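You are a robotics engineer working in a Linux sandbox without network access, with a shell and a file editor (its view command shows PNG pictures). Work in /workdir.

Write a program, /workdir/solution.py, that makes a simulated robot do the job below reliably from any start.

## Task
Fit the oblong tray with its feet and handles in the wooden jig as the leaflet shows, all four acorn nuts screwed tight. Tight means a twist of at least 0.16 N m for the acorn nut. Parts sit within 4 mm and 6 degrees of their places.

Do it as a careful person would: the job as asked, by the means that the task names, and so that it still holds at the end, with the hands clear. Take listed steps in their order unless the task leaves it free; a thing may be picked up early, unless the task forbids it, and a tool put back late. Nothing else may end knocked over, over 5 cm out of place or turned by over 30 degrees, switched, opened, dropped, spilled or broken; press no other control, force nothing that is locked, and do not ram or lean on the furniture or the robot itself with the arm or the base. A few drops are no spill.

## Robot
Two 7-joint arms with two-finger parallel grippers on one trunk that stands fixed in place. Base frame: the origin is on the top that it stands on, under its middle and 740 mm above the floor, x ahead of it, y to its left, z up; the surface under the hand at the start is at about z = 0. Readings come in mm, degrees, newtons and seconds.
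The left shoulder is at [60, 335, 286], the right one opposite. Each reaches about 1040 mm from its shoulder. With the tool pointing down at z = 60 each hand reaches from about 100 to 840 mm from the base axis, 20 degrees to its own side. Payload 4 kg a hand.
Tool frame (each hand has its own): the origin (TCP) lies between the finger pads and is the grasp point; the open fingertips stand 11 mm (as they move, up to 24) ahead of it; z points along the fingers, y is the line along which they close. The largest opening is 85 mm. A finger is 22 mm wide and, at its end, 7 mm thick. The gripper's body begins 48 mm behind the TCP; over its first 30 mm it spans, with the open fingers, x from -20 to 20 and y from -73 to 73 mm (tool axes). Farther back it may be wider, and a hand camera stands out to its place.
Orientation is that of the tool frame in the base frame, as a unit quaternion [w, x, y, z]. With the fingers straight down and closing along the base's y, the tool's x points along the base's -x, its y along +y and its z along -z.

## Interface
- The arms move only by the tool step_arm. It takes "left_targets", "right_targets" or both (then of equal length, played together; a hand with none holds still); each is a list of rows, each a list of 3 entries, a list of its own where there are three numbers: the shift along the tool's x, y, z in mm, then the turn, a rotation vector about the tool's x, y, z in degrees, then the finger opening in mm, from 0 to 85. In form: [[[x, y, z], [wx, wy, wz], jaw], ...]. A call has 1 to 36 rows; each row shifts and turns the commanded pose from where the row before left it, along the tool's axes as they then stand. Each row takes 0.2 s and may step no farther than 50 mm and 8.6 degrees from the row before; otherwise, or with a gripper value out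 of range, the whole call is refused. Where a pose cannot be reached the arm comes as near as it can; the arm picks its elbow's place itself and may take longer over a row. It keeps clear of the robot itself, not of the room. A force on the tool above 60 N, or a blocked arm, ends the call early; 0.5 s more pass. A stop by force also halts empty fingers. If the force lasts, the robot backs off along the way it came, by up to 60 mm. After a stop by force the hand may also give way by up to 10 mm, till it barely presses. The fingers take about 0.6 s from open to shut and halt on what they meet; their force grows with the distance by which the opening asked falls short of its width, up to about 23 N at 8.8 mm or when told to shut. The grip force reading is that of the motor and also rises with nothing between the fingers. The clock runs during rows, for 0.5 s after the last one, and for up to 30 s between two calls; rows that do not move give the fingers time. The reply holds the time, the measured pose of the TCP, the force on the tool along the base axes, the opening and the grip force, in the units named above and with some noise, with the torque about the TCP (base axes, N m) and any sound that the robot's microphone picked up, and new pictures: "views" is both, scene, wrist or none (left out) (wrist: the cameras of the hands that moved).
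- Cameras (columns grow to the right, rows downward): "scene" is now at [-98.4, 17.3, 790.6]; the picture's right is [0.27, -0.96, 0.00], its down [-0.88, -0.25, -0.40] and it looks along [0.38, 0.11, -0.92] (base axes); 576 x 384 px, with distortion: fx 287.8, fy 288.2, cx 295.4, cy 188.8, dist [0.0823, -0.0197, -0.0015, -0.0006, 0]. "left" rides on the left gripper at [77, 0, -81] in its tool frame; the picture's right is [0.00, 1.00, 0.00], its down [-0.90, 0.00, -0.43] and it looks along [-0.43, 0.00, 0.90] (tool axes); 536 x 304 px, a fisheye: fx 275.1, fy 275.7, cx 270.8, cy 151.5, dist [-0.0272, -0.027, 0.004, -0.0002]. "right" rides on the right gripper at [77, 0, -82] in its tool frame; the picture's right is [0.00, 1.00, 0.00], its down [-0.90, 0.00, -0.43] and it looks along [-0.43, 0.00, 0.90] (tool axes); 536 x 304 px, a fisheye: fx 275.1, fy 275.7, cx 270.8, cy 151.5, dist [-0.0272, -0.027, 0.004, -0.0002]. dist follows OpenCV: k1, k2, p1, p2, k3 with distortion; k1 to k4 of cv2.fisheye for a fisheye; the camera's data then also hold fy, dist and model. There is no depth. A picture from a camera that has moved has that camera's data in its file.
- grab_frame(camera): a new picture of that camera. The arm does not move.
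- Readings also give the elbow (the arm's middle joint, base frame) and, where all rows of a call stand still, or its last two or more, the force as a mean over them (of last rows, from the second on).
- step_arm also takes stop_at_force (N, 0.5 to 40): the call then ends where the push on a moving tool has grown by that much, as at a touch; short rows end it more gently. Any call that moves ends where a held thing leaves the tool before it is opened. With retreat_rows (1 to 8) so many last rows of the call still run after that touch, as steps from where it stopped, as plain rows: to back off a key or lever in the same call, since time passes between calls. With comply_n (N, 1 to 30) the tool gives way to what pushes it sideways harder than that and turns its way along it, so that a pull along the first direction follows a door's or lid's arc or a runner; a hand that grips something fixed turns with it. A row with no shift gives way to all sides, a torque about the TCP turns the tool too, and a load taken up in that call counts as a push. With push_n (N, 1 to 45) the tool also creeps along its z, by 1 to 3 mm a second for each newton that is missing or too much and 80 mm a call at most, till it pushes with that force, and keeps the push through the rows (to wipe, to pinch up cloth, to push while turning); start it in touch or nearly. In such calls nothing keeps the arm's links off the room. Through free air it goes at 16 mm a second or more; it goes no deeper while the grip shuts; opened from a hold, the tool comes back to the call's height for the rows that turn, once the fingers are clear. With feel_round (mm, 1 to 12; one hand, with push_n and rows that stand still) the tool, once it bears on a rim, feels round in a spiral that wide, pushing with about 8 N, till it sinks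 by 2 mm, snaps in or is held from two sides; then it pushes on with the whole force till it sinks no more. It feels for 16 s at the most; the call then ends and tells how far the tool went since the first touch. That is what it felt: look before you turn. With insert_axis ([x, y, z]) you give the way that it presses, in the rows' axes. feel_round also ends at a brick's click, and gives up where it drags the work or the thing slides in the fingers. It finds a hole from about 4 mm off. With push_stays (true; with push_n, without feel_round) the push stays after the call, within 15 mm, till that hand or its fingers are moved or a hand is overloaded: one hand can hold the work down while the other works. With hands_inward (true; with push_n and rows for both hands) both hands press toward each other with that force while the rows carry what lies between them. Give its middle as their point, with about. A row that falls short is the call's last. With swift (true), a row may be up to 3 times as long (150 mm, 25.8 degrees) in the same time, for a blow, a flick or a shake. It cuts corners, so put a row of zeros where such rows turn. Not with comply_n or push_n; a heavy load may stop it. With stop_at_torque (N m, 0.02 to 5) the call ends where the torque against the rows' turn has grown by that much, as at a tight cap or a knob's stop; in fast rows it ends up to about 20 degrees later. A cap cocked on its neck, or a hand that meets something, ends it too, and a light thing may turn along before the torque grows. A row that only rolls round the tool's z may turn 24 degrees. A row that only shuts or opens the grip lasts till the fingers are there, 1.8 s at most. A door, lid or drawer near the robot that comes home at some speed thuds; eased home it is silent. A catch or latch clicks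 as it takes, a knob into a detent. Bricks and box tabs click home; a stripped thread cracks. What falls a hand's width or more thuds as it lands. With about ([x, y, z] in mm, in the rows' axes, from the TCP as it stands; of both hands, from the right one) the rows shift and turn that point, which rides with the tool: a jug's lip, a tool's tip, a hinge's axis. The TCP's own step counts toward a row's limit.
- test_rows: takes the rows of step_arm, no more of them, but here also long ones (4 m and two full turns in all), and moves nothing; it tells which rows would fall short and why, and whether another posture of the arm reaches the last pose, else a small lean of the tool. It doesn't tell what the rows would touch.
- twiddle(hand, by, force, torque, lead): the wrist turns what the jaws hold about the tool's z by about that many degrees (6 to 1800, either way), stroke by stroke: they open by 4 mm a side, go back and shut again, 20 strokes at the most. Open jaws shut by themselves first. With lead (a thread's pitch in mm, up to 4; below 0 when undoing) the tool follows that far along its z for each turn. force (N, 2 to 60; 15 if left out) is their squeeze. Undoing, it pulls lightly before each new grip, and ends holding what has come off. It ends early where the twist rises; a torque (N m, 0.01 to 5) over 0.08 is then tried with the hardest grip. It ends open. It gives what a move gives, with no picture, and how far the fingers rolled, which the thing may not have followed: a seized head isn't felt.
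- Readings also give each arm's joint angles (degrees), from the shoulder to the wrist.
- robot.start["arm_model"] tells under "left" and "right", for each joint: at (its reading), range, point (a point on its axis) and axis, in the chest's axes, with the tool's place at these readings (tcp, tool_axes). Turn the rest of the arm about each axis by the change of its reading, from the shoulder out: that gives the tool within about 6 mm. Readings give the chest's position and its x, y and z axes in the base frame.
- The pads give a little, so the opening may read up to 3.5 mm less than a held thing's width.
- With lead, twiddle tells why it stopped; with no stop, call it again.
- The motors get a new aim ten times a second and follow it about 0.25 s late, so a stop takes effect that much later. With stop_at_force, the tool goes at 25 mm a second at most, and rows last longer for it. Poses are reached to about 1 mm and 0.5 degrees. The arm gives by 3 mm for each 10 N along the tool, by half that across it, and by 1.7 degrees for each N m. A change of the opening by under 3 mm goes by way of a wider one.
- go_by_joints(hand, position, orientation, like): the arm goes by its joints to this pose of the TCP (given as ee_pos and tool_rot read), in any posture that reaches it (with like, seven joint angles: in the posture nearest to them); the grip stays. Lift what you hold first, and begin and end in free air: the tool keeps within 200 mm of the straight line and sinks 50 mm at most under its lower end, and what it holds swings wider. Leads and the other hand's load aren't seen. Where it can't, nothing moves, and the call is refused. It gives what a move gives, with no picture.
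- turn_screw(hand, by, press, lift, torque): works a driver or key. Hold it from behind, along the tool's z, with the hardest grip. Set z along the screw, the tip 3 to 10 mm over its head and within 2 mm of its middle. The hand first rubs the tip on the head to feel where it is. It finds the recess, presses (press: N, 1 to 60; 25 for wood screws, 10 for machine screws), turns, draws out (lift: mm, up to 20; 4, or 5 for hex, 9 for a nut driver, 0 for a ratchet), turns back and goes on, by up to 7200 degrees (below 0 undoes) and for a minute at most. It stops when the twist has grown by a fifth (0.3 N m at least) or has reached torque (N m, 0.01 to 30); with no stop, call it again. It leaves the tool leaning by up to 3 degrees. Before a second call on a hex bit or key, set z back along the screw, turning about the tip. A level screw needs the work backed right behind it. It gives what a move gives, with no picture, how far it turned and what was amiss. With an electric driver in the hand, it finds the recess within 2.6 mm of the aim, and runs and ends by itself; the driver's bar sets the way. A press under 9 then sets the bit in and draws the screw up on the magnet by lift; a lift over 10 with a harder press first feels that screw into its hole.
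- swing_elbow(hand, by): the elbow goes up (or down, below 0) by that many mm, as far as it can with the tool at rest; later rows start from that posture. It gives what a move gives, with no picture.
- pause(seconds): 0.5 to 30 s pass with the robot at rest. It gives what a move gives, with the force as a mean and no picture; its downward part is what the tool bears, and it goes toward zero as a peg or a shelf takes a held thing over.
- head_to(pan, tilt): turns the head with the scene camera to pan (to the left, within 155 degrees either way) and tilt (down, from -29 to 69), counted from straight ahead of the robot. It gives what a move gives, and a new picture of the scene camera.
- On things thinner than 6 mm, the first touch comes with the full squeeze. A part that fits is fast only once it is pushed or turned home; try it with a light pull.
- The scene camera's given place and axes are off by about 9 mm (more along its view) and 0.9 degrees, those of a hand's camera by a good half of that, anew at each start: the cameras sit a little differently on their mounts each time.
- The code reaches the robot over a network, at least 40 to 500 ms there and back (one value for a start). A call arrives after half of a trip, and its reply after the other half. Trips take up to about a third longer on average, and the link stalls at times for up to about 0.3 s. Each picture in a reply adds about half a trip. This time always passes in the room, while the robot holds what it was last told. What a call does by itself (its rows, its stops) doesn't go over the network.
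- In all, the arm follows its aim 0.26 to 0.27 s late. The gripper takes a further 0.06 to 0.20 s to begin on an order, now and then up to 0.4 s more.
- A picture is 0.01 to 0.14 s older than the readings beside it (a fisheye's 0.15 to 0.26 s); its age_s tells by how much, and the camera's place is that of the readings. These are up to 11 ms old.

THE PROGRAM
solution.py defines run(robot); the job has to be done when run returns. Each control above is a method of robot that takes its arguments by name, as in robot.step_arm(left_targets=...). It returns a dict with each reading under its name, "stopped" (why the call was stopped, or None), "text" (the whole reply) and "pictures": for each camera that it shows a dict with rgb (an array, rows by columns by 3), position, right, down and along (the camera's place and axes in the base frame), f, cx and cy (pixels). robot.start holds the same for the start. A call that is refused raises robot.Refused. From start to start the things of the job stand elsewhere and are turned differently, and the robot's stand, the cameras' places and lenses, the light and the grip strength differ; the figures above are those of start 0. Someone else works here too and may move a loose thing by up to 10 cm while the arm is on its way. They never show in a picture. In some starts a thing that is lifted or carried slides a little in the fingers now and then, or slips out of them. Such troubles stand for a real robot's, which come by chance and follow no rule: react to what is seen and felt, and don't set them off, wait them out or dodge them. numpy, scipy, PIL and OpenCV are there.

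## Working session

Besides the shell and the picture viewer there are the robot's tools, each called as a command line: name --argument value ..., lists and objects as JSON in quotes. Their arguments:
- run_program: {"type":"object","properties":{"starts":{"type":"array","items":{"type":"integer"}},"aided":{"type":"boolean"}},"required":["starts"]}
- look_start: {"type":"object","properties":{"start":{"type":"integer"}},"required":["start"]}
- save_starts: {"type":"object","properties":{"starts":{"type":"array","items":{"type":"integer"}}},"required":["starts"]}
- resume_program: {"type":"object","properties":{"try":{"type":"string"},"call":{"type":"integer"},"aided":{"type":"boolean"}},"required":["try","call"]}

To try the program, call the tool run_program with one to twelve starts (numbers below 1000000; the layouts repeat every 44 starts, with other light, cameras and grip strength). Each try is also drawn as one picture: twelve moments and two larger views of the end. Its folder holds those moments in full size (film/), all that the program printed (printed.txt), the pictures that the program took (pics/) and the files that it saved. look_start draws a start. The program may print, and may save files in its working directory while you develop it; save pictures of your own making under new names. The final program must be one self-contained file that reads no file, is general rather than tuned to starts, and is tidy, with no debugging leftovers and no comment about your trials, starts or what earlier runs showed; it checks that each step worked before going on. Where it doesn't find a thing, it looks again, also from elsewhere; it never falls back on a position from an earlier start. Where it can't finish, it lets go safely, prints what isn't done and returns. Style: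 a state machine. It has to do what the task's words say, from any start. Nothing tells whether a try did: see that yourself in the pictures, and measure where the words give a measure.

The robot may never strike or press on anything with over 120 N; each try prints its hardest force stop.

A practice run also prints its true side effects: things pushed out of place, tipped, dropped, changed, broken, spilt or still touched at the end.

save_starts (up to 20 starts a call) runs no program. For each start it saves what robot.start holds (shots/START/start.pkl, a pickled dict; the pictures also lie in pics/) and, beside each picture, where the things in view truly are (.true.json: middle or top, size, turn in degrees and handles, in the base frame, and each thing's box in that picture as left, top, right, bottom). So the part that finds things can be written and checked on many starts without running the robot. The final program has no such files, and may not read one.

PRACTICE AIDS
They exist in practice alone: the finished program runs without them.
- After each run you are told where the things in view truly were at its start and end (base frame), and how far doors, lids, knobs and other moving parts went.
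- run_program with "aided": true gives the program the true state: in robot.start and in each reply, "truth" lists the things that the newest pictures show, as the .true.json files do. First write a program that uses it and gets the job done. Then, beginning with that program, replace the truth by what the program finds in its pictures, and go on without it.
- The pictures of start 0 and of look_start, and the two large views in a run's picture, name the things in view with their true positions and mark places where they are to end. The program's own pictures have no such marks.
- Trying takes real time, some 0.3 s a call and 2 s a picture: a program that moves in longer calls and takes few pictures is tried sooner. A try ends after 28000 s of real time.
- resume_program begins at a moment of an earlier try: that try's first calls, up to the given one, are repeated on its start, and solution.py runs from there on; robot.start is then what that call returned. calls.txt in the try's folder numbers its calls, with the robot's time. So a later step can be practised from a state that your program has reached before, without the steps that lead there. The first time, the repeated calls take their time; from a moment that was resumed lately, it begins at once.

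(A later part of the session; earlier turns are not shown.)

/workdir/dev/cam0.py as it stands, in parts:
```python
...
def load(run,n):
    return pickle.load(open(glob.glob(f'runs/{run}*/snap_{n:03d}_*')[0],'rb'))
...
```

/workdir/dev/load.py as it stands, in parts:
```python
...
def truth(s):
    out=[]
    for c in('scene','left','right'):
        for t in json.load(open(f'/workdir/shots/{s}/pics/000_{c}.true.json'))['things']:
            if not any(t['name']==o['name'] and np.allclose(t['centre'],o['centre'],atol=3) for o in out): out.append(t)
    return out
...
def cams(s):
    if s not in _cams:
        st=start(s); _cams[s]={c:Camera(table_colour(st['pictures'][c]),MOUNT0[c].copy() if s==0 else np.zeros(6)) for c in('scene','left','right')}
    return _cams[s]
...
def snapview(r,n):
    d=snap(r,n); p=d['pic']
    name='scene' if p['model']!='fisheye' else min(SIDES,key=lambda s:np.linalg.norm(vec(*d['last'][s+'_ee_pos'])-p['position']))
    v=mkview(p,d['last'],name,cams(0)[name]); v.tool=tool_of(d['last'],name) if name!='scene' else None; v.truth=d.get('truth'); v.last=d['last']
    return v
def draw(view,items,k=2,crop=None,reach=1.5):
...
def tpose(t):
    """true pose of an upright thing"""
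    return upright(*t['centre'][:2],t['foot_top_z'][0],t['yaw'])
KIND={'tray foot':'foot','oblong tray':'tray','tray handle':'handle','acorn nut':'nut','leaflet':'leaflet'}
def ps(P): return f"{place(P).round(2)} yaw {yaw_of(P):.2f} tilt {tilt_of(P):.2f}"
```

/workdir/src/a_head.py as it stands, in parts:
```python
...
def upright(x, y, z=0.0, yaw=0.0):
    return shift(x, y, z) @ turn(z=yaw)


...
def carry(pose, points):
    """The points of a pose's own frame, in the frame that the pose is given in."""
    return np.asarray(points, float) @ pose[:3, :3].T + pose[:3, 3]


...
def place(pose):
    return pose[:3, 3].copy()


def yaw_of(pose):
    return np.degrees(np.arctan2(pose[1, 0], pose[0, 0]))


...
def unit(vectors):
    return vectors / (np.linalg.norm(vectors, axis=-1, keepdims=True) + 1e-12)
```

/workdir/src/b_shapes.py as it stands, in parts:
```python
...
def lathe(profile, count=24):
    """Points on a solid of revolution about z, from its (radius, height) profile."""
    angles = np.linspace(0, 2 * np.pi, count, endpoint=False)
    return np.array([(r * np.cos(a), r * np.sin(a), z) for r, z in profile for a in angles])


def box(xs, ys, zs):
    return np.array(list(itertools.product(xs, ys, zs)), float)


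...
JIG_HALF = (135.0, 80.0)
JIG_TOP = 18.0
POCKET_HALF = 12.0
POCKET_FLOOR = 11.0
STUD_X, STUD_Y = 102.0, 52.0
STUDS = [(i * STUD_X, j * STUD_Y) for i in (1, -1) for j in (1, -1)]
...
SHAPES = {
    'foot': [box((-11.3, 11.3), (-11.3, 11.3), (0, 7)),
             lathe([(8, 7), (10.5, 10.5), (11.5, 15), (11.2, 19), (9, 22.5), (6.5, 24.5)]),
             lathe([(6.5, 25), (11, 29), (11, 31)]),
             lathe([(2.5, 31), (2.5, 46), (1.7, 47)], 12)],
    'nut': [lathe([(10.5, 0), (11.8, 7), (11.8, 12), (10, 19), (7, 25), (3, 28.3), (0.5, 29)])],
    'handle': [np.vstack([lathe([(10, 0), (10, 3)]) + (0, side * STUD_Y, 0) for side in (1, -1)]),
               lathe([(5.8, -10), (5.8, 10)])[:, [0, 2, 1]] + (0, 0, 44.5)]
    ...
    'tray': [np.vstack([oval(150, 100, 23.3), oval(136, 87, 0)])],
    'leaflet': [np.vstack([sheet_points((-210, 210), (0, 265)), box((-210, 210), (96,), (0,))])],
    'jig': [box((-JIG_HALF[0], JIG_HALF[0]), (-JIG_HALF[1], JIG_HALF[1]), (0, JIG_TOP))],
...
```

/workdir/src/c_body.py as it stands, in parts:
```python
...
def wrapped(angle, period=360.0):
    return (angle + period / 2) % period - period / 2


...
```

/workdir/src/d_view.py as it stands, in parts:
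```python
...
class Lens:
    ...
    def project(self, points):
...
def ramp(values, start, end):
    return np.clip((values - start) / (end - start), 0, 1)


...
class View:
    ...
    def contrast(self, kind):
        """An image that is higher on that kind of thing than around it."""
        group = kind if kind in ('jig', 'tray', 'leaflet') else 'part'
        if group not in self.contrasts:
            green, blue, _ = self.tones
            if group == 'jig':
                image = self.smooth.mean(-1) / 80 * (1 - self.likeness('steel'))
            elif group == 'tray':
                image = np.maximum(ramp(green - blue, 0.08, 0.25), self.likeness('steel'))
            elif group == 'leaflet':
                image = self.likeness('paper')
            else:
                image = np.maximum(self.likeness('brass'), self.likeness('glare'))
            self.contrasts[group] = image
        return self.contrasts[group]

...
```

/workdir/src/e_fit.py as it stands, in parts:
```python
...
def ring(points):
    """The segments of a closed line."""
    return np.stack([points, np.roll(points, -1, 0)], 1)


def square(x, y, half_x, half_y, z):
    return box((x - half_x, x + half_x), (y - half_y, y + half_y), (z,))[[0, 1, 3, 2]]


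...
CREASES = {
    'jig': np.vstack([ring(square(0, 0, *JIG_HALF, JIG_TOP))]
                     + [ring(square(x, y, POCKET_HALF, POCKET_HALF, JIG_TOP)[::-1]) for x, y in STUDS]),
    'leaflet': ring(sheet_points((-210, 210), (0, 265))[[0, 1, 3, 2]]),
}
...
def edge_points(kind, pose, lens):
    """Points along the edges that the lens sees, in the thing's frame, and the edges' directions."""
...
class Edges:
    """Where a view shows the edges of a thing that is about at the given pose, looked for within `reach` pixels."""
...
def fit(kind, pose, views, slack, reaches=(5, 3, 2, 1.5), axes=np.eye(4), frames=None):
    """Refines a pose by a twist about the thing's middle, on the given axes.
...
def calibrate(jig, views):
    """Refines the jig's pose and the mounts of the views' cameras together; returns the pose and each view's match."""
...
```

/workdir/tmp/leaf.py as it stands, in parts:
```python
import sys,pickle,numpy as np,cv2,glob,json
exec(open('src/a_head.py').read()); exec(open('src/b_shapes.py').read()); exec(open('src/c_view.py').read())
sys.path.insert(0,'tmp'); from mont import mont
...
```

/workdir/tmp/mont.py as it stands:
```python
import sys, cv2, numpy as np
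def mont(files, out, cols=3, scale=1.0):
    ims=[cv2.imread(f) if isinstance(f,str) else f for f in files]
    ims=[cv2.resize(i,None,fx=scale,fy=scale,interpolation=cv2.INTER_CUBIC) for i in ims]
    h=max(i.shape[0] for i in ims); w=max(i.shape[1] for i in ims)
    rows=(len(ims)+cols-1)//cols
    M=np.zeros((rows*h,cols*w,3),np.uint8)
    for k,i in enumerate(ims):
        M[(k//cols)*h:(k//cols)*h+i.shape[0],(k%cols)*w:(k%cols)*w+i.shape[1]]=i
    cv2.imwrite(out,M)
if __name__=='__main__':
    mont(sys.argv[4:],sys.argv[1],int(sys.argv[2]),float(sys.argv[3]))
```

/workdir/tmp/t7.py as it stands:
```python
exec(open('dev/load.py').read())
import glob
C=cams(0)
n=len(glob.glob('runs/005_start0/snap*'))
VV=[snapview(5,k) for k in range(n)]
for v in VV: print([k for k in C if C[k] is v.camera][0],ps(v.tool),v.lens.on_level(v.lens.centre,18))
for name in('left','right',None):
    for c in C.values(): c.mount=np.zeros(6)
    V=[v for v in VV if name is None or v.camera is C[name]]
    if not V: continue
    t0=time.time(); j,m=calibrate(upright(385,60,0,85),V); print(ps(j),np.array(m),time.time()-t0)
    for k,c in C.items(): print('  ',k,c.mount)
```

View /workdir/tmp/m.png

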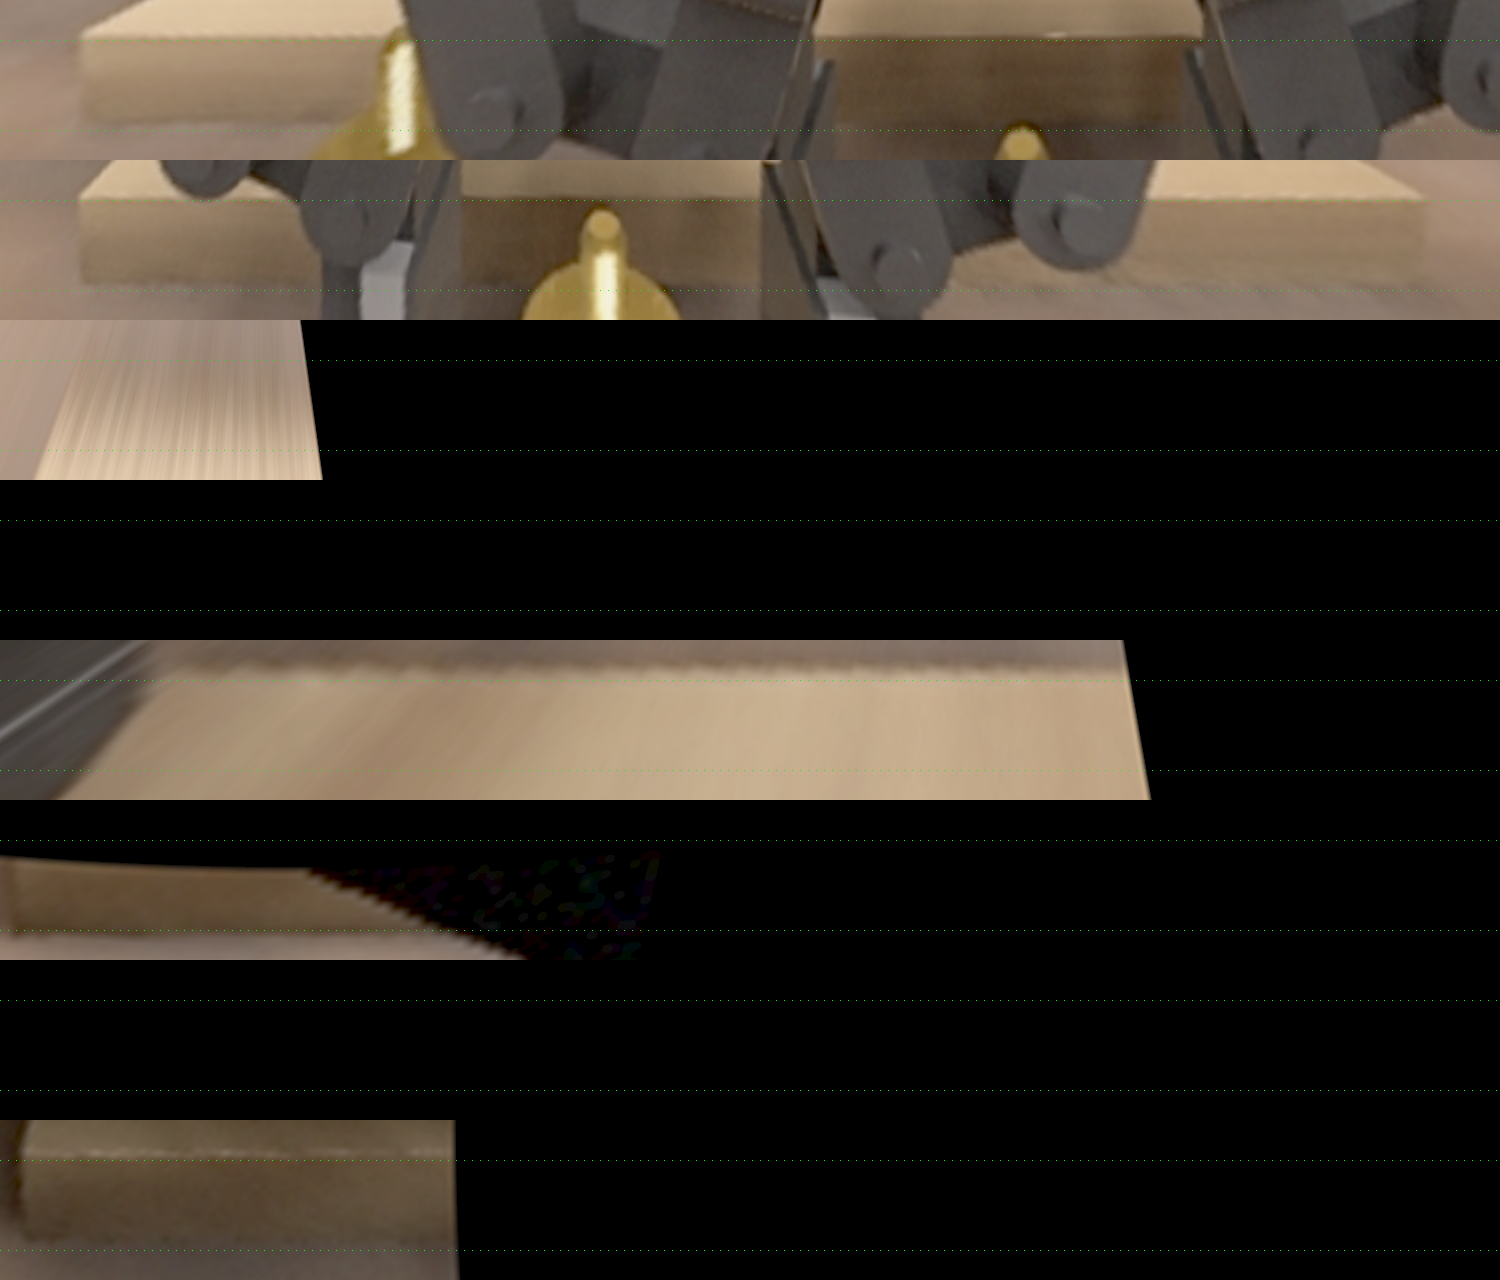

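```bash
cd /workdir && python - <<'EOF'
s=open('src/e_fit.py').read()
s=s.replace("""    'jig': np.vstack([ring(square(0, 0, *JIG_HALF, JIG_TOP))]
                     + [ring(square(x, y, POCKET_HALF, POCKET_HALF, JIG_TOP)[::-1]) for x, y in STUDS]),""","""    'jig': np.vstack([ring(square(0, 0, *JIG_HALF, JIG_EDGE))]
                     + [ring(square(x, y, POCKET_HALF, POCKET_HALF, JIG_EDGE - 0.5)[::-1]) for x, y in STUDS]),""")
open('src/e_fit.py','w').write(s)
s=open('src/b_shapes.py').read()
s=s.replace("JIG_TOP = 18.0\n","JIG_TOP = 18.0\nJIG_EDGE = 16.4     # where the bevelled edges show\n")
open('src/b_shapes.py','w').write(s)
EOF
python tmp/t7.py | tail -4
cat > tmp/t15.py <<'EOF'
exec(open('dev/load.py').read())
import glob
C=cams(0)
j,m=calibrate(upright(379,50,0,90),[snapview(5,k) for k in range(36)]); print({k:c.mount.round(2).tolist() for k,c in C.items()})
V=[snapview(4,n) for n in range(46)]+[snapview(5,n) for n in range(36)]+[snapview(3,n) for n in range(11,22)]+[snapview(7,n) for n in(0,4,8,12)]+[snapview(15,1),snapview(14,0)]
def mk(kind,x):
    if kind=='nut': return [lathe([(x[0],0),(x[1],4),(x[2],9),(x[3],14),(x[4],19),(x[5],24),(x[6],27.5),(0.5,29)])]
    if kind=='foot': return [box((-x[0],x[0]),(-x[0],x[0]),(0,x[1])),lathe([(8,7),(x[2],10.5),(x[3],15),(x[4],19),(x[5],22.5),(6.5,24.5)]),lathe([(6.5,25),(x[6],x[8]-2),(x[6],x[8])]),lathe([(x[7],31),(x[7],46),(1.7,47)],12)]
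for kind,x in(('nut',vec(10.5,11.3,11.8,11.4,10,7.5,4)),('foot',vec(11.3,7,10.5,11.5,11.2,9,11,2.5,31))):
  for it in range(3):
    SHAPES[kind]=mk(kind,x); obs=[]
    for t in truth(0):
        if KIND.get(t['name'])==kind:
            P=tpose(t)
            for v in V:
                if np.linalg.norm(place(v.lens.pose)-t['centre'])<230 and Edges(v,kind,P,2).expected>25:
                    f=fit(kind,P,[v],(5,5,0,0,0,10 if kind!='nut' else 0))
                    if f.match>0.5 and f.seen>0.9: obs.append((v,f,Edges(v,kind,f.pose,2),t))
    from scipy.spatial import cKDTree
    def res(y):
        SHAPES[kind]=mk(kind,y); r=[]
        for v,f,e,t in obs:
            p,d=edge_points(kind,f.pose,v.lens); uv=v.lens.project(carry(f.pose,p)); al=unit(v.lens.project(carry(f.pose,p+.1*d))-uv)
            i=cKDTree(uv).query(e.pixels)[1]; r.append(np.sum((uv[i]-e.pixels)*np.c_[al[i,1],-al[i,0]],1))
        return np.concatenate(r+[(y-x)*1])
    r=least_squares(res,x,loss='cauchy',f_scale=0.5,diff_step=0.01,max_nfev=8); x=r.x
    D=np.array([place(f.pose)[:2]-t['centre'][:2] for v,f,e,t in obs])
    print(kind,len(obs),x,np.median(np.abs(r.fun)),np.mean([f.match for v,f,e,t in obs]),D.std(0))
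  for t in truth(0):
    D=np.array([np.r_[place(f.pose)[:2]-t['centre'][:2],wrapped(yaw_of(f.pose)-t['yaw'])] for v,f,e,tt in obs if tt['centre']==t['centre']])
    if len(D): print('   ',t['centre'],len(D),D.mean(0),D.std(0))
EOF
python tmp/t15.py
```

```text
[379.13  50.05   0.  ] yaw 89.91 tilt 0.00 [0.98 0.92 0.94 0.98 0.97 0.97 0.96 0.97 0.95 0.98 0.93 0.97 0.95 0.87 0.96 0.95 0.89 0.99 1.   0.96 0.98 0.64 0.99 0.99 0.88 0.88 0.97 1.   0.97 0.99 0.97 0.98 0.95 0.97 0.99 0.99] 1.2037434577941895
   scene [0. 0. 0. 0. 0. 0.]
   left [  3.52 -12.12 -10.15  -0.48  -0.49   0.04]
   right [-0.76 -0.71  0.02 -0.27  0.   -0.26]
{'scene': [1.96, -0.7, 6.5, -0.26, 0.17, 0.1], 'left': [3.54, -12.16, -10.15, -0.49, -0.5, 0.04], 'right': [-0.75, -0.72, 0.02, -0.27, 0.0, -0.26]}
nut 30 [10.27 11.67 11.83 11.91 10.27  7.2   2.46] 0.3177171740628545 0.8029181433579059 [0.48 0.59]
nut 30 [10.23 11.66 11.81 11.9  10.34  7.16  2.46] 0.3239298675254925 0.8868305323596942 [0.46 0.6 ]
nut 30 [10.19 11.63 11.8  11.91 10.35  7.17  2.46] 0.3238402052914404 0.8815354101655852 [0.46 0.6 ]
    [520.0, -188.0, 15.0] 18 [-0.67  0.86  0.  ] [0.48 0.49 0.  ]
    [257.0, -146.0, 15.0] 2 [-0.82 -0.42  0.  ] [0.08 0.3  0.  ]
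    [532.0, -20.0, 15.0] 1 [-0.51 -0.01  0.  ] [0. 0. 0.]
    [516.0, -109.0, 15.0] 9 [-0.75  0.18  0.  ] [0.46 0.34 0.  ]
foot 24 [10.98  6.85 11.48 11.42 11.4   9.83 11.08  2.57 30.8 ] 0.3587412867748482 0.778267606917615 [0.63 0.47]
foot 24 [10.85  7.16 11.38 11.22 11.49  9.81 11.06  2.55 31.01] 0.3239145704527191 0.8426085510860202 [0.55 0.43]
foot 24 [10.76  7.53 11.27 11.22 11.49  9.63 11.06  2.57 31.13] 0.2952632508881079 0.8580068947961673 [0.51 0.42]
    [242.0, 104.0, 24.0] 2 [-0.59  0.74  1.62] [0.11 0.16 1.09]
    [261.0, 17.0, 24.0] 5 [-1.44  0.11  0.28] [0.25 0.17 2.32]
    [348.0, -113.0, 24.0] 4 [-0.27  0.23 -0.45] [0.36 0.4  1.07]
    [526.0, -305.0, 24.0] 13 [-0.45 -0.29  0.23] [0.3  0.26 0.65]
```

```bash
cd /workdir && sed -i "s/^MOUNT0=.*/MOUNT0={'left':vec(3.54,-12.16,-10.15,-0.49,-0.5,0.04),'right':vec(-0.75,-0.72,0.02,-0.27,0,-0.26),'scene':vec(1.96,-0.7,8,-0.26,0.17,0.1)}/" dev/load.py && python - <<'EOF'
s=open('src/b_shapes.py').read()
a=s.index("    'foot': [box"); b=s.index("    'handle': [")
s=s[:a]+"""    'foot': [box((-10.9, 10.9), (-10.9, 10.9), (0, 7.3)),
             lathe([(8, 7), (11.2, 10.5), (11.4, 19), (9.6, 22.5), (6.5, 24.5)]),
             lathe([(6.5, 25), (11.1, 29), (11.1, 31)]),
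             lathe([(2.55, 31), (2.55, 46), (1.7, 47)], 12)],
    'nut': [lathe([(10.2, 0), (11.6, 4), (11.9, 14), (10.35, 19), (7.2, 24), (0.8, 29)])],
"""+s[b:]
open('src/b_shapes.py','w').write(s)
EOF
ls runs/012_start0 runs/013_start0 | grep snap; cat > tmp/t16.py <<'EOF'
exec(open('dev/load.py').read())
import glob
ims=[]
for r,n in [(3,7),(3,9),(4,12),(4,13),(4,14),(4,15),(4,17),(11,0),(11,1),(11,2),(11,3),(12,0),(12,1),(13,0),(13,1)]:
    try: v=snapview(r,n)
    except Exception as e: continue
    t=[t for t in (v.truth or truth(0)) if 'oblong' in t['name']][0]
    P=upright(*t['centre'][:2],t['centre'][2]-11.8,t['yaw']); held=r>10
    f=fit('tray',P,[v],(5,5,5,3,3,3) if held else (5,5,0,0,0,3),(8,5,3,2,1.5))
    g=fit('tray',P,[v],(5,5,5,3,3,3),(8,5,3,2,1.5))
    print(r,n,t['centre'],t['yaw'],t['tilt'],t['foot_top_z'],ps(f.pose),f'{f.match:.2f} {f.seen:.2f}','|',ps(g.pose))
    ims.append(draw(v,[('tray',f.pose)],2))
mont([ims[i] for i in (0,2,4,7,8,10)],'tmp/m.png',2,0.92)
EOF
python tmp/t16.py
```

```text
snap_000_t.pkl
snap_001_t.pkl
snap_002_t.pkl
snap_003_t.pkl
snap_004_own.pkl
snap_000_t.pkl
snap_001_t.pkl
snap_002_pre.pkl
snap_003_at.pkl
snap_004_held.pkl
snap_005_over.pkl
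snap_006_down.pkl
3 7 [326.0, 377.0, 12.0] 25.0 0 [0.0, 24.0] [324.77 377.08   0.2 ] yaw 24.50 tilt 0.00 0.80 0.70 | [326.95 377.    -0.01] yaw 24.62 tilt 3.42
3 9 [326.0, 377.0, 12.0] 25.0 0 [0.0, 24.0] [323.33 376.93   0.2 ] yaw 24.59 tilt 0.00 0.86 0.56 | [324.22 376.34  -1.13] yaw 24.93 tilt 0.78
4 12 [326.0, 377.0, 12.0] 25.0 0 [0.0, 24.0] [326.23 377.74   0.2 ] yaw 24.21 tilt 0.00 0.57 0.86 | [326.1  377.52  -2.2 ] yaw 24.45 tilt 0.38
4 13 [326.0, 377.0, 12.0] 25.0 0 [0.0, 24.0] [325.87 378.83   0.2 ] yaw 25.08 tilt 0.00 0.67 0.93 | [324.77 378.02  -3.65] yaw 25.26 tilt 1.28
4 14 [326.0, 377.0, 12.0] 25.0 0 [0.0, 24.0] [324.6  376.63   0.2 ] yaw 25.28 tilt 0.00 0.75 0.92 | [325.78 376.67  -1.44] yaw 25.33 tilt 0.20
4 15 [326.0, 377.0, 12.0] 25.0 0 [0.0, 24.0] [325.17 377.38   0.2 ] yaw 24.37 tilt 0.00 0.78 0.94 | [326.44 377.9   -1.31] yaw 23.67 tilt 1.13
4 17 [326.0, 377.0, 12.0] 25.0 0 [0.0, 24.0] [326.75 378.02   0.2 ] yaw 24.56 tilt 0.00 0.52 0.84 | [325.53 377.81  -3.15] yaw 24.13 tilt 0.89
11 0 [381.0, 48.0, 87.0] -90.0 5 [67.0, 107.0] [380.36  48.03  73.95] yaw -90.10 tilt 4.26 0.96 0.79 | [380.36  48.03  73.95] yaw -90.10 tilt 4.26
11 1 [380.0, 48.0, 87.0] -90.0 5 [67.0, 107.0] [380.54  47.13  74.87] yaw -89.99 tilt 4.61 0.86 0.61 | [380.54  47.13  74.87] yaw -89.99 tilt 4.61
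11 2 [381.0, 48.0, 87.0] -90.0 5 [67.0, 107.0] [380.92  47.42  74.09] yaw -90.20 tilt 4.75 0.92 0.65 | [380.92  47.42  74.09] yaw -90.20 tilt 4.75
11 3 [381.0, 48.0, 87.0] -90.0 5 [67.0, 107.0] [381.43  53.64  72.12] yaw -88.65 tilt 1.13 0.50 0.49 | [381.43  53.64  72.12] yaw -88.65 tilt 1.13
12 0 [380.0, 48.0, 82.0] -90.0 0 [69.0, 94.0] [379.24  47.22  68.45] yaw -90.38 tilt 0.31 0.91 0.66 | [379.24  47.22  68.45] yaw -90.38 tilt 0.31
12 1 [379.0, 50.0, 74.0] -90.0 0 [62.0, 87.0] [378.42  49.04  61.4 ] yaw -90.50 tilt 0.48 0.91 0.67 | [378.42  49.04  61.4 ] yaw -90.50 tilt 0.48
13 0 [380.0, 50.0, 55.0] -90.0 0 [43.0, 67.0] [378.7   48.72  42.47] yaw -90.32 tilt 0.51 0.96 0.70 | [378.7   48.72  42.47] yaw -90.32 tilt 0.51
13 1 [380.0, 50.0, 55.0] -90.0 0 [43.0, 67.0] [378.78  48.91  42.36] yaw -90.34 tilt 0.49 0.93 0.72 | [378.78  48.91  42.36] yaw -90.34 tilt 0.49
```

View /workdir/tmp/m.png

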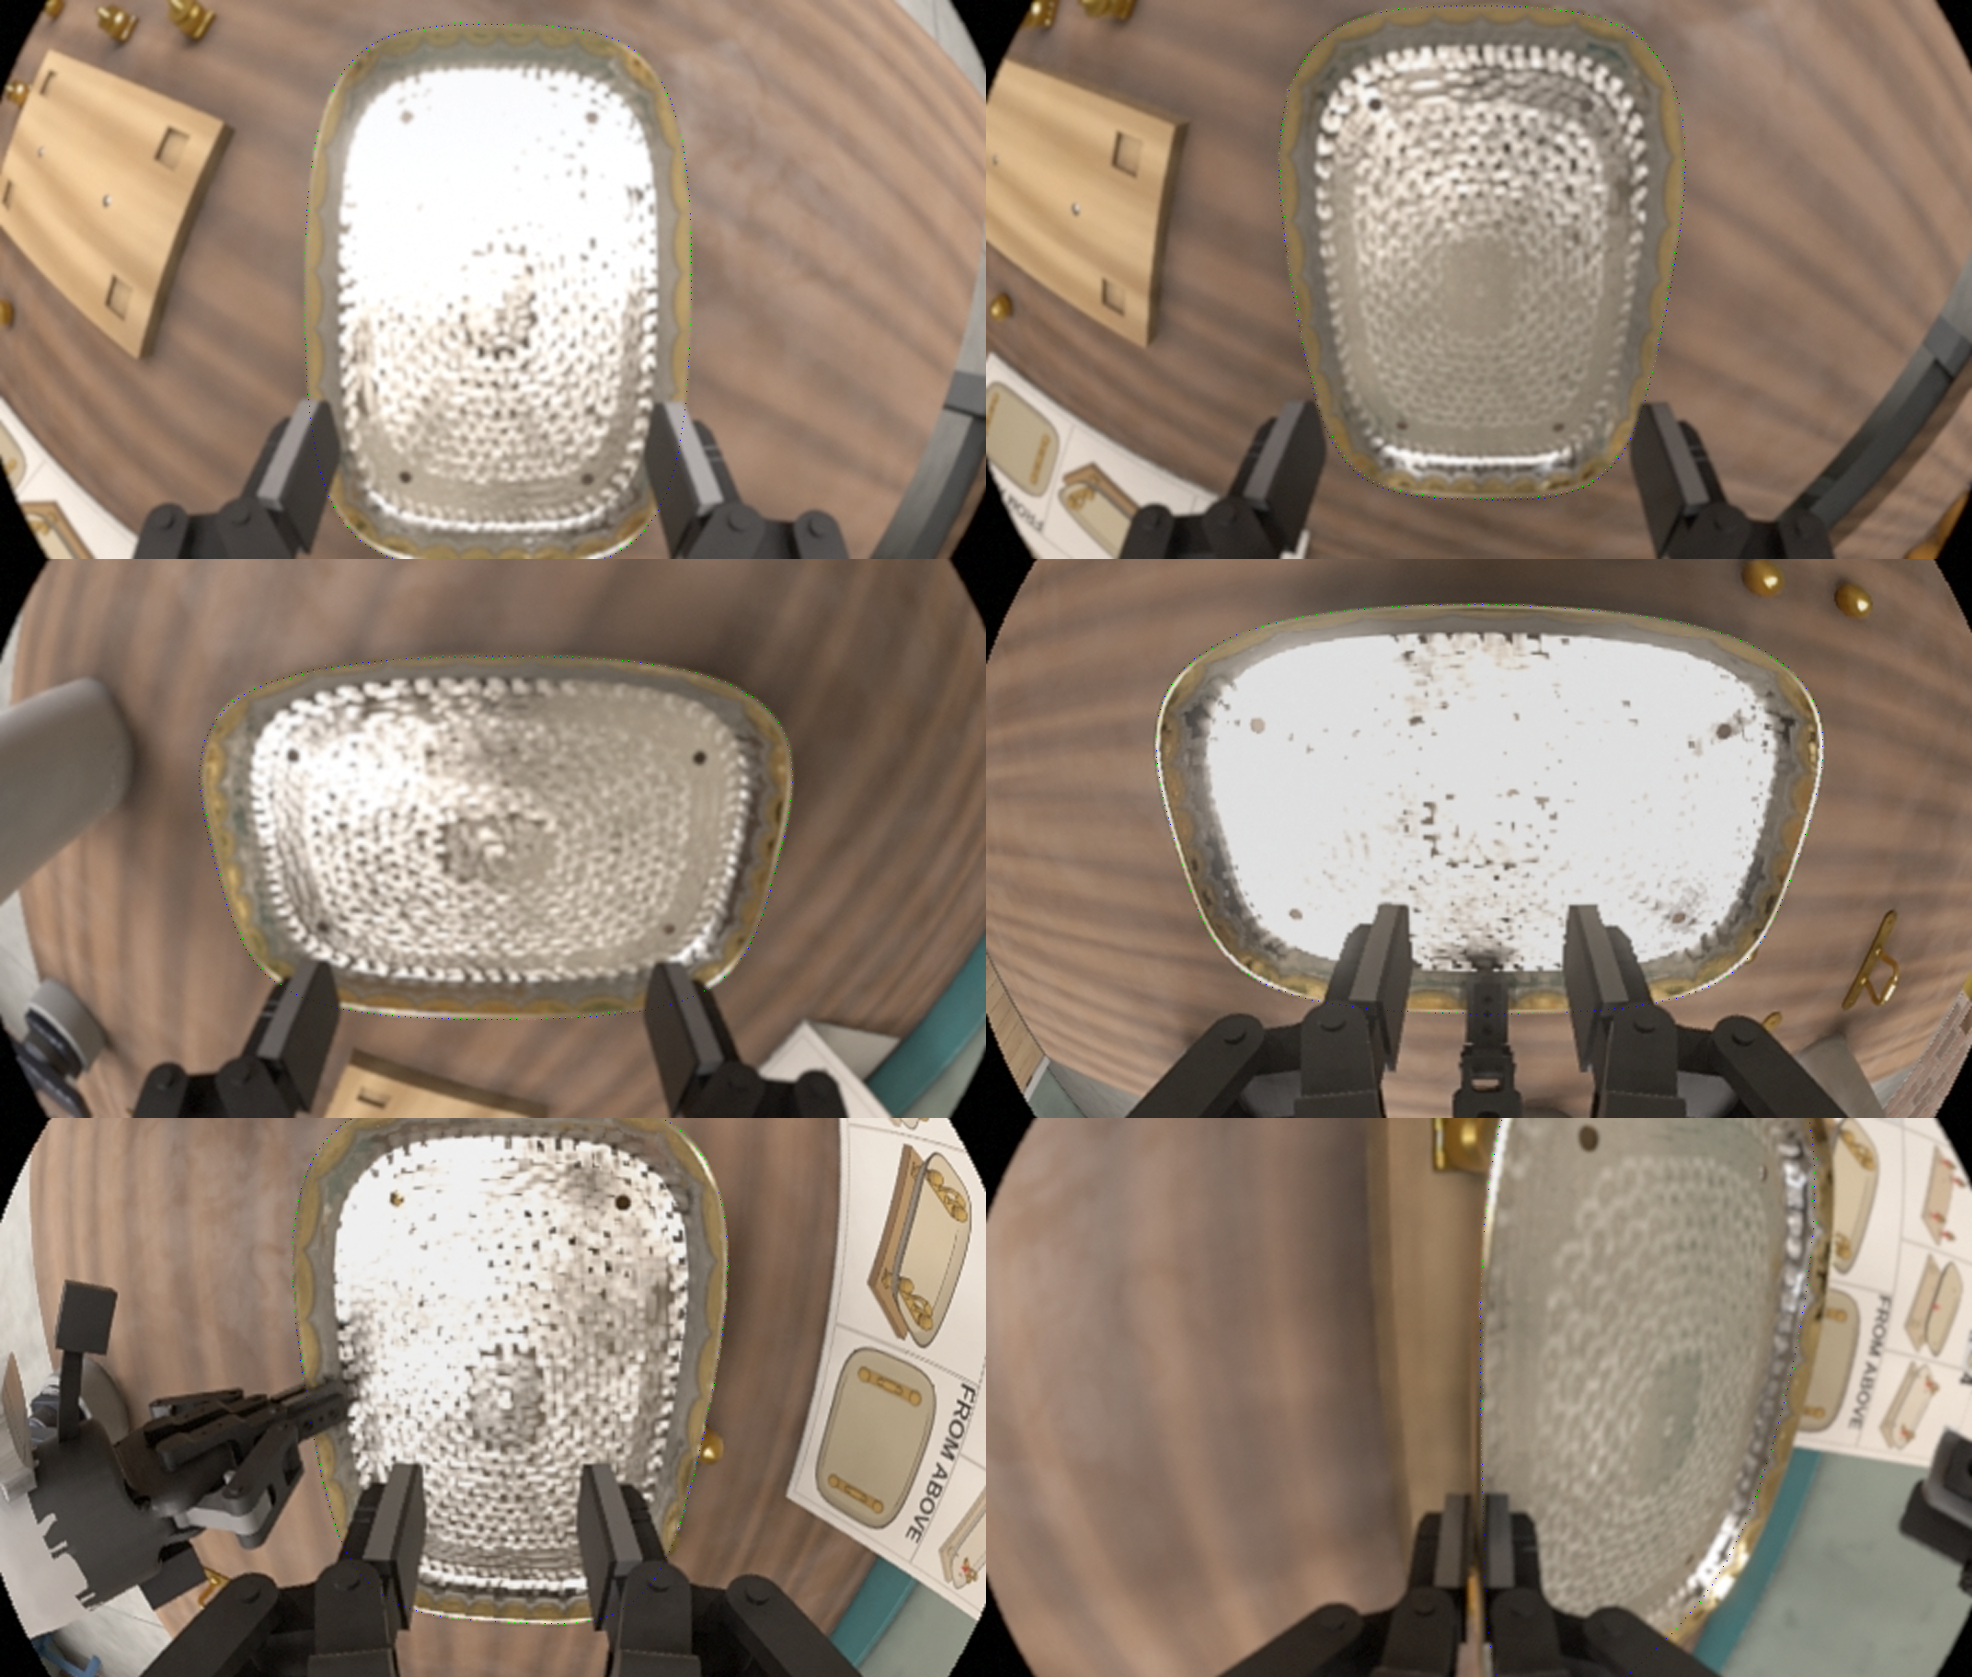

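```bash
cd /workdir && python - <<'EOF'
s=open('src/e_fit.py').read()
s=s.replace("""    'leaflet': ring(""","""    'holes': np.vstack([ring(lathe([(3.5, 1.5)], 16) + (x, y, 0)) for x, y in STUDS]),
    'leaflet': ring(""")
open('src/e_fit.py','w').write(s)
s=open('src/d_view.py').read()
s=s.replace("kind in ('jig', 'tray', 'leaflet')","kind in ('jig', 'tray', 'holes', 'leaflet')").replace("""            elif group == 'leaflet':""","""            elif group == 'holes':
                image = ramp(green, 0.03, 0.2)
            elif group == 'leaflet':""")
open('src/d_view.py','w').write(s)
s=open('src/b_shapes.py').read()
s=s.replace("""    'leaflet': [""","""    'holes': [box((-STUD_X, STUD_X), (-STUD_Y, STUD_Y), (1.5,))],
    'leaflet': [""")
open('src/b_shapes.py','w').write(s)
EOF
cat > tmp/t16.py <<'EOF'
exec(open('dev/load.py').read())
import glob
ims=[]
for r,n in [(3,7),(3,9),(4,12),(4,13),(4,14),(4,15),(4,17),(11,0),(11,1),(11,2),(12,0),(12,1),(12,2),(13,0),(13,1)]:
    try: v=snapview(r,n)
    except Exception as e: continue
    t=[t for t in (v.truth or truth(0)) if 'oblong' in t['name']][0]
    P=upright(*t['centre'][:2],t['centre'][2]-11.8,t['yaw']); held=r>10
    f=fit('tray',P,[v],(5,5,5,3,3,3) if held else (5,5,0,0,0,3),(8,5,3,2,1.5))
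    g=fit('holes',f.pose,[v],(2,2,1,.3,.3,1) if held else (2,2,0,0,0,1),(3,2,1.5,1.5))
    print(r,n,t['centre'],t['yaw'],t['tilt'],t['foot_top_z'],ps(f.pose),f'{f.match:.2f} {f.seen:.2f}','|',ps(g.pose),f'{g.match:.2f} {g.seen:.2f}')
    im=draw(v,[('holes',g.pose)],8)
    ims.append(np.hstack([cv2.getRectSubPix(im,(150,130),tuple(map(float,np.round(v.lens.project(carry(g.pose,(x,y,1.5)))*8)))) for x,y in STUDS]))
mont(ims,'tmp/m.png',3,1)
EOF
python tmp/t16.py
```

```text
3 7 [326.0, 377.0, 12.0] 25.0 0 [0.0, 24.0] [324.77 377.08   0.2 ] yaw 24.50 tilt 0.00 0.80 0.70 | [324.11 376.83   0.2 ] yaw 24.60 tilt 0.00 0.74 1.00
3 9 [326.0, 377.0, 12.0] 25.0 0 [0.0, 24.0] [323.33 376.93   0.2 ] yaw 24.59 tilt 0.00 0.86 0.56 | [324.03 377.37   0.2 ] yaw 24.69 tilt 0.00 0.85 0.62
4 12 [326.0, 377.0, 12.0] 25.0 0 [0.0, 24.0] [326.23 377.74   0.2 ] yaw 24.21 tilt 0.00 0.57 0.86 | [324.85 376.9    0.2 ] yaw 24.62 tilt 0.00 1.00 1.00
4 13 [326.0, 377.0, 12.0] 25.0 0 [0.0, 24.0] [325.87 378.83   0.2 ] yaw 25.08 tilt 0.00 0.67 0.93 | [324.14 378.04   0.2 ] yaw 24.81 tilt 0.00 1.00 1.00
4 14 [326.0, 377.0, 12.0] 25.0 0 [0.0, 24.0] [324.6  376.63   0.2 ] yaw 25.28 tilt 0.00 0.75 0.92 | [324.73 377.47   0.2 ] yaw 24.72 tilt 0.00 0.97 1.00
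4 15 [326.0, 377.0, 12.0] 25.0 0 [0.0, 24.0] [325.17 377.38   0.2 ] yaw 24.37 tilt 0.00 0.78 0.94 | [325.43 376.72   0.2 ] yaw 24.65 tilt 0.00 1.00 1.00
4 17 [326.0, 377.0, 12.0] 25.0 0 [0.0, 24.0] [326.75 378.02   0.2 ] yaw 24.56 tilt 0.00 0.52 0.84 | [325.24 377.27   0.2 ] yaw 24.46 tilt 0.00 0.97 1.00
11 0 [381.0, 48.0, 87.0] -90.0 5 [67.0, 107.0] [380.36  48.03  73.95] yaw -90.10 tilt 4.26 0.96 0.79 | [380.27  48.51  74.93] yaw -90.13 tilt 4.39 0.95 1.00
11 1 [380.0, 48.0, 87.0] -90.0 5 [67.0, 107.0] [380.54  47.13  74.87] yaw -89.99 tilt 4.61 0.86 0.61 | [380.7   48.65  74.86] yaw -89.90 tilt 4.62 0.92 0.61
11 2 [381.0, 48.0, 87.0] -90.0 5 [67.0, 107.0] [380.92  47.42  74.09] yaw -90.20 tilt 4.75 0.92 0.65 | [380.51  48.5   74.69] yaw -90.12 tilt 4.73 0.91 1.00
12 0 [380.0, 48.0, 82.0] -90.0 0 [69.0, 94.0] [379.24  47.22  68.45] yaw -90.38 tilt 0.31 0.91 0.66 | [378.73  48.24  69.21] yaw -90.29 tilt 0.31 0.79 1.00
12 1 [379.0, 50.0, 74.0] -90.0 0 [62.0, 87.0] [378.42  49.04  61.4 ] yaw -90.50 tilt 0.48 0.91 0.67 | [378.19  49.76  62.31] yaw -90.23 tilt 0.49 0.93 1.00
12 2 [379.0, 50.0, 66.0] -90.0 0 [53.0, 79.0] [378.54  49.07  53.19] yaw -90.44 tilt 0.68 0.92 0.68 | [378.2   49.71  53.7 ] yaw -90.21 tilt 0.68 0.80 1.00
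13 0 [380.0, 50.0, 55.0] -90.0 0 [43.0, 67.0] [378.7   48.72  42.47] yaw -90.32 tilt 0.51 0.96 0.70 | [379.01  50.01  43.13] yaw -90.13 tilt 0.47 0.68 1.00
13 1 [380.0, 50.0, 55.0] -90.0 0 [43.0, 67.0] [378.78  48.91  42.36] yaw -90.34 tilt 0.49 0.93 0.72 | [378.82  50.08  42.83] yaw -90.19 tilt 0.44 0.57 1.00
```

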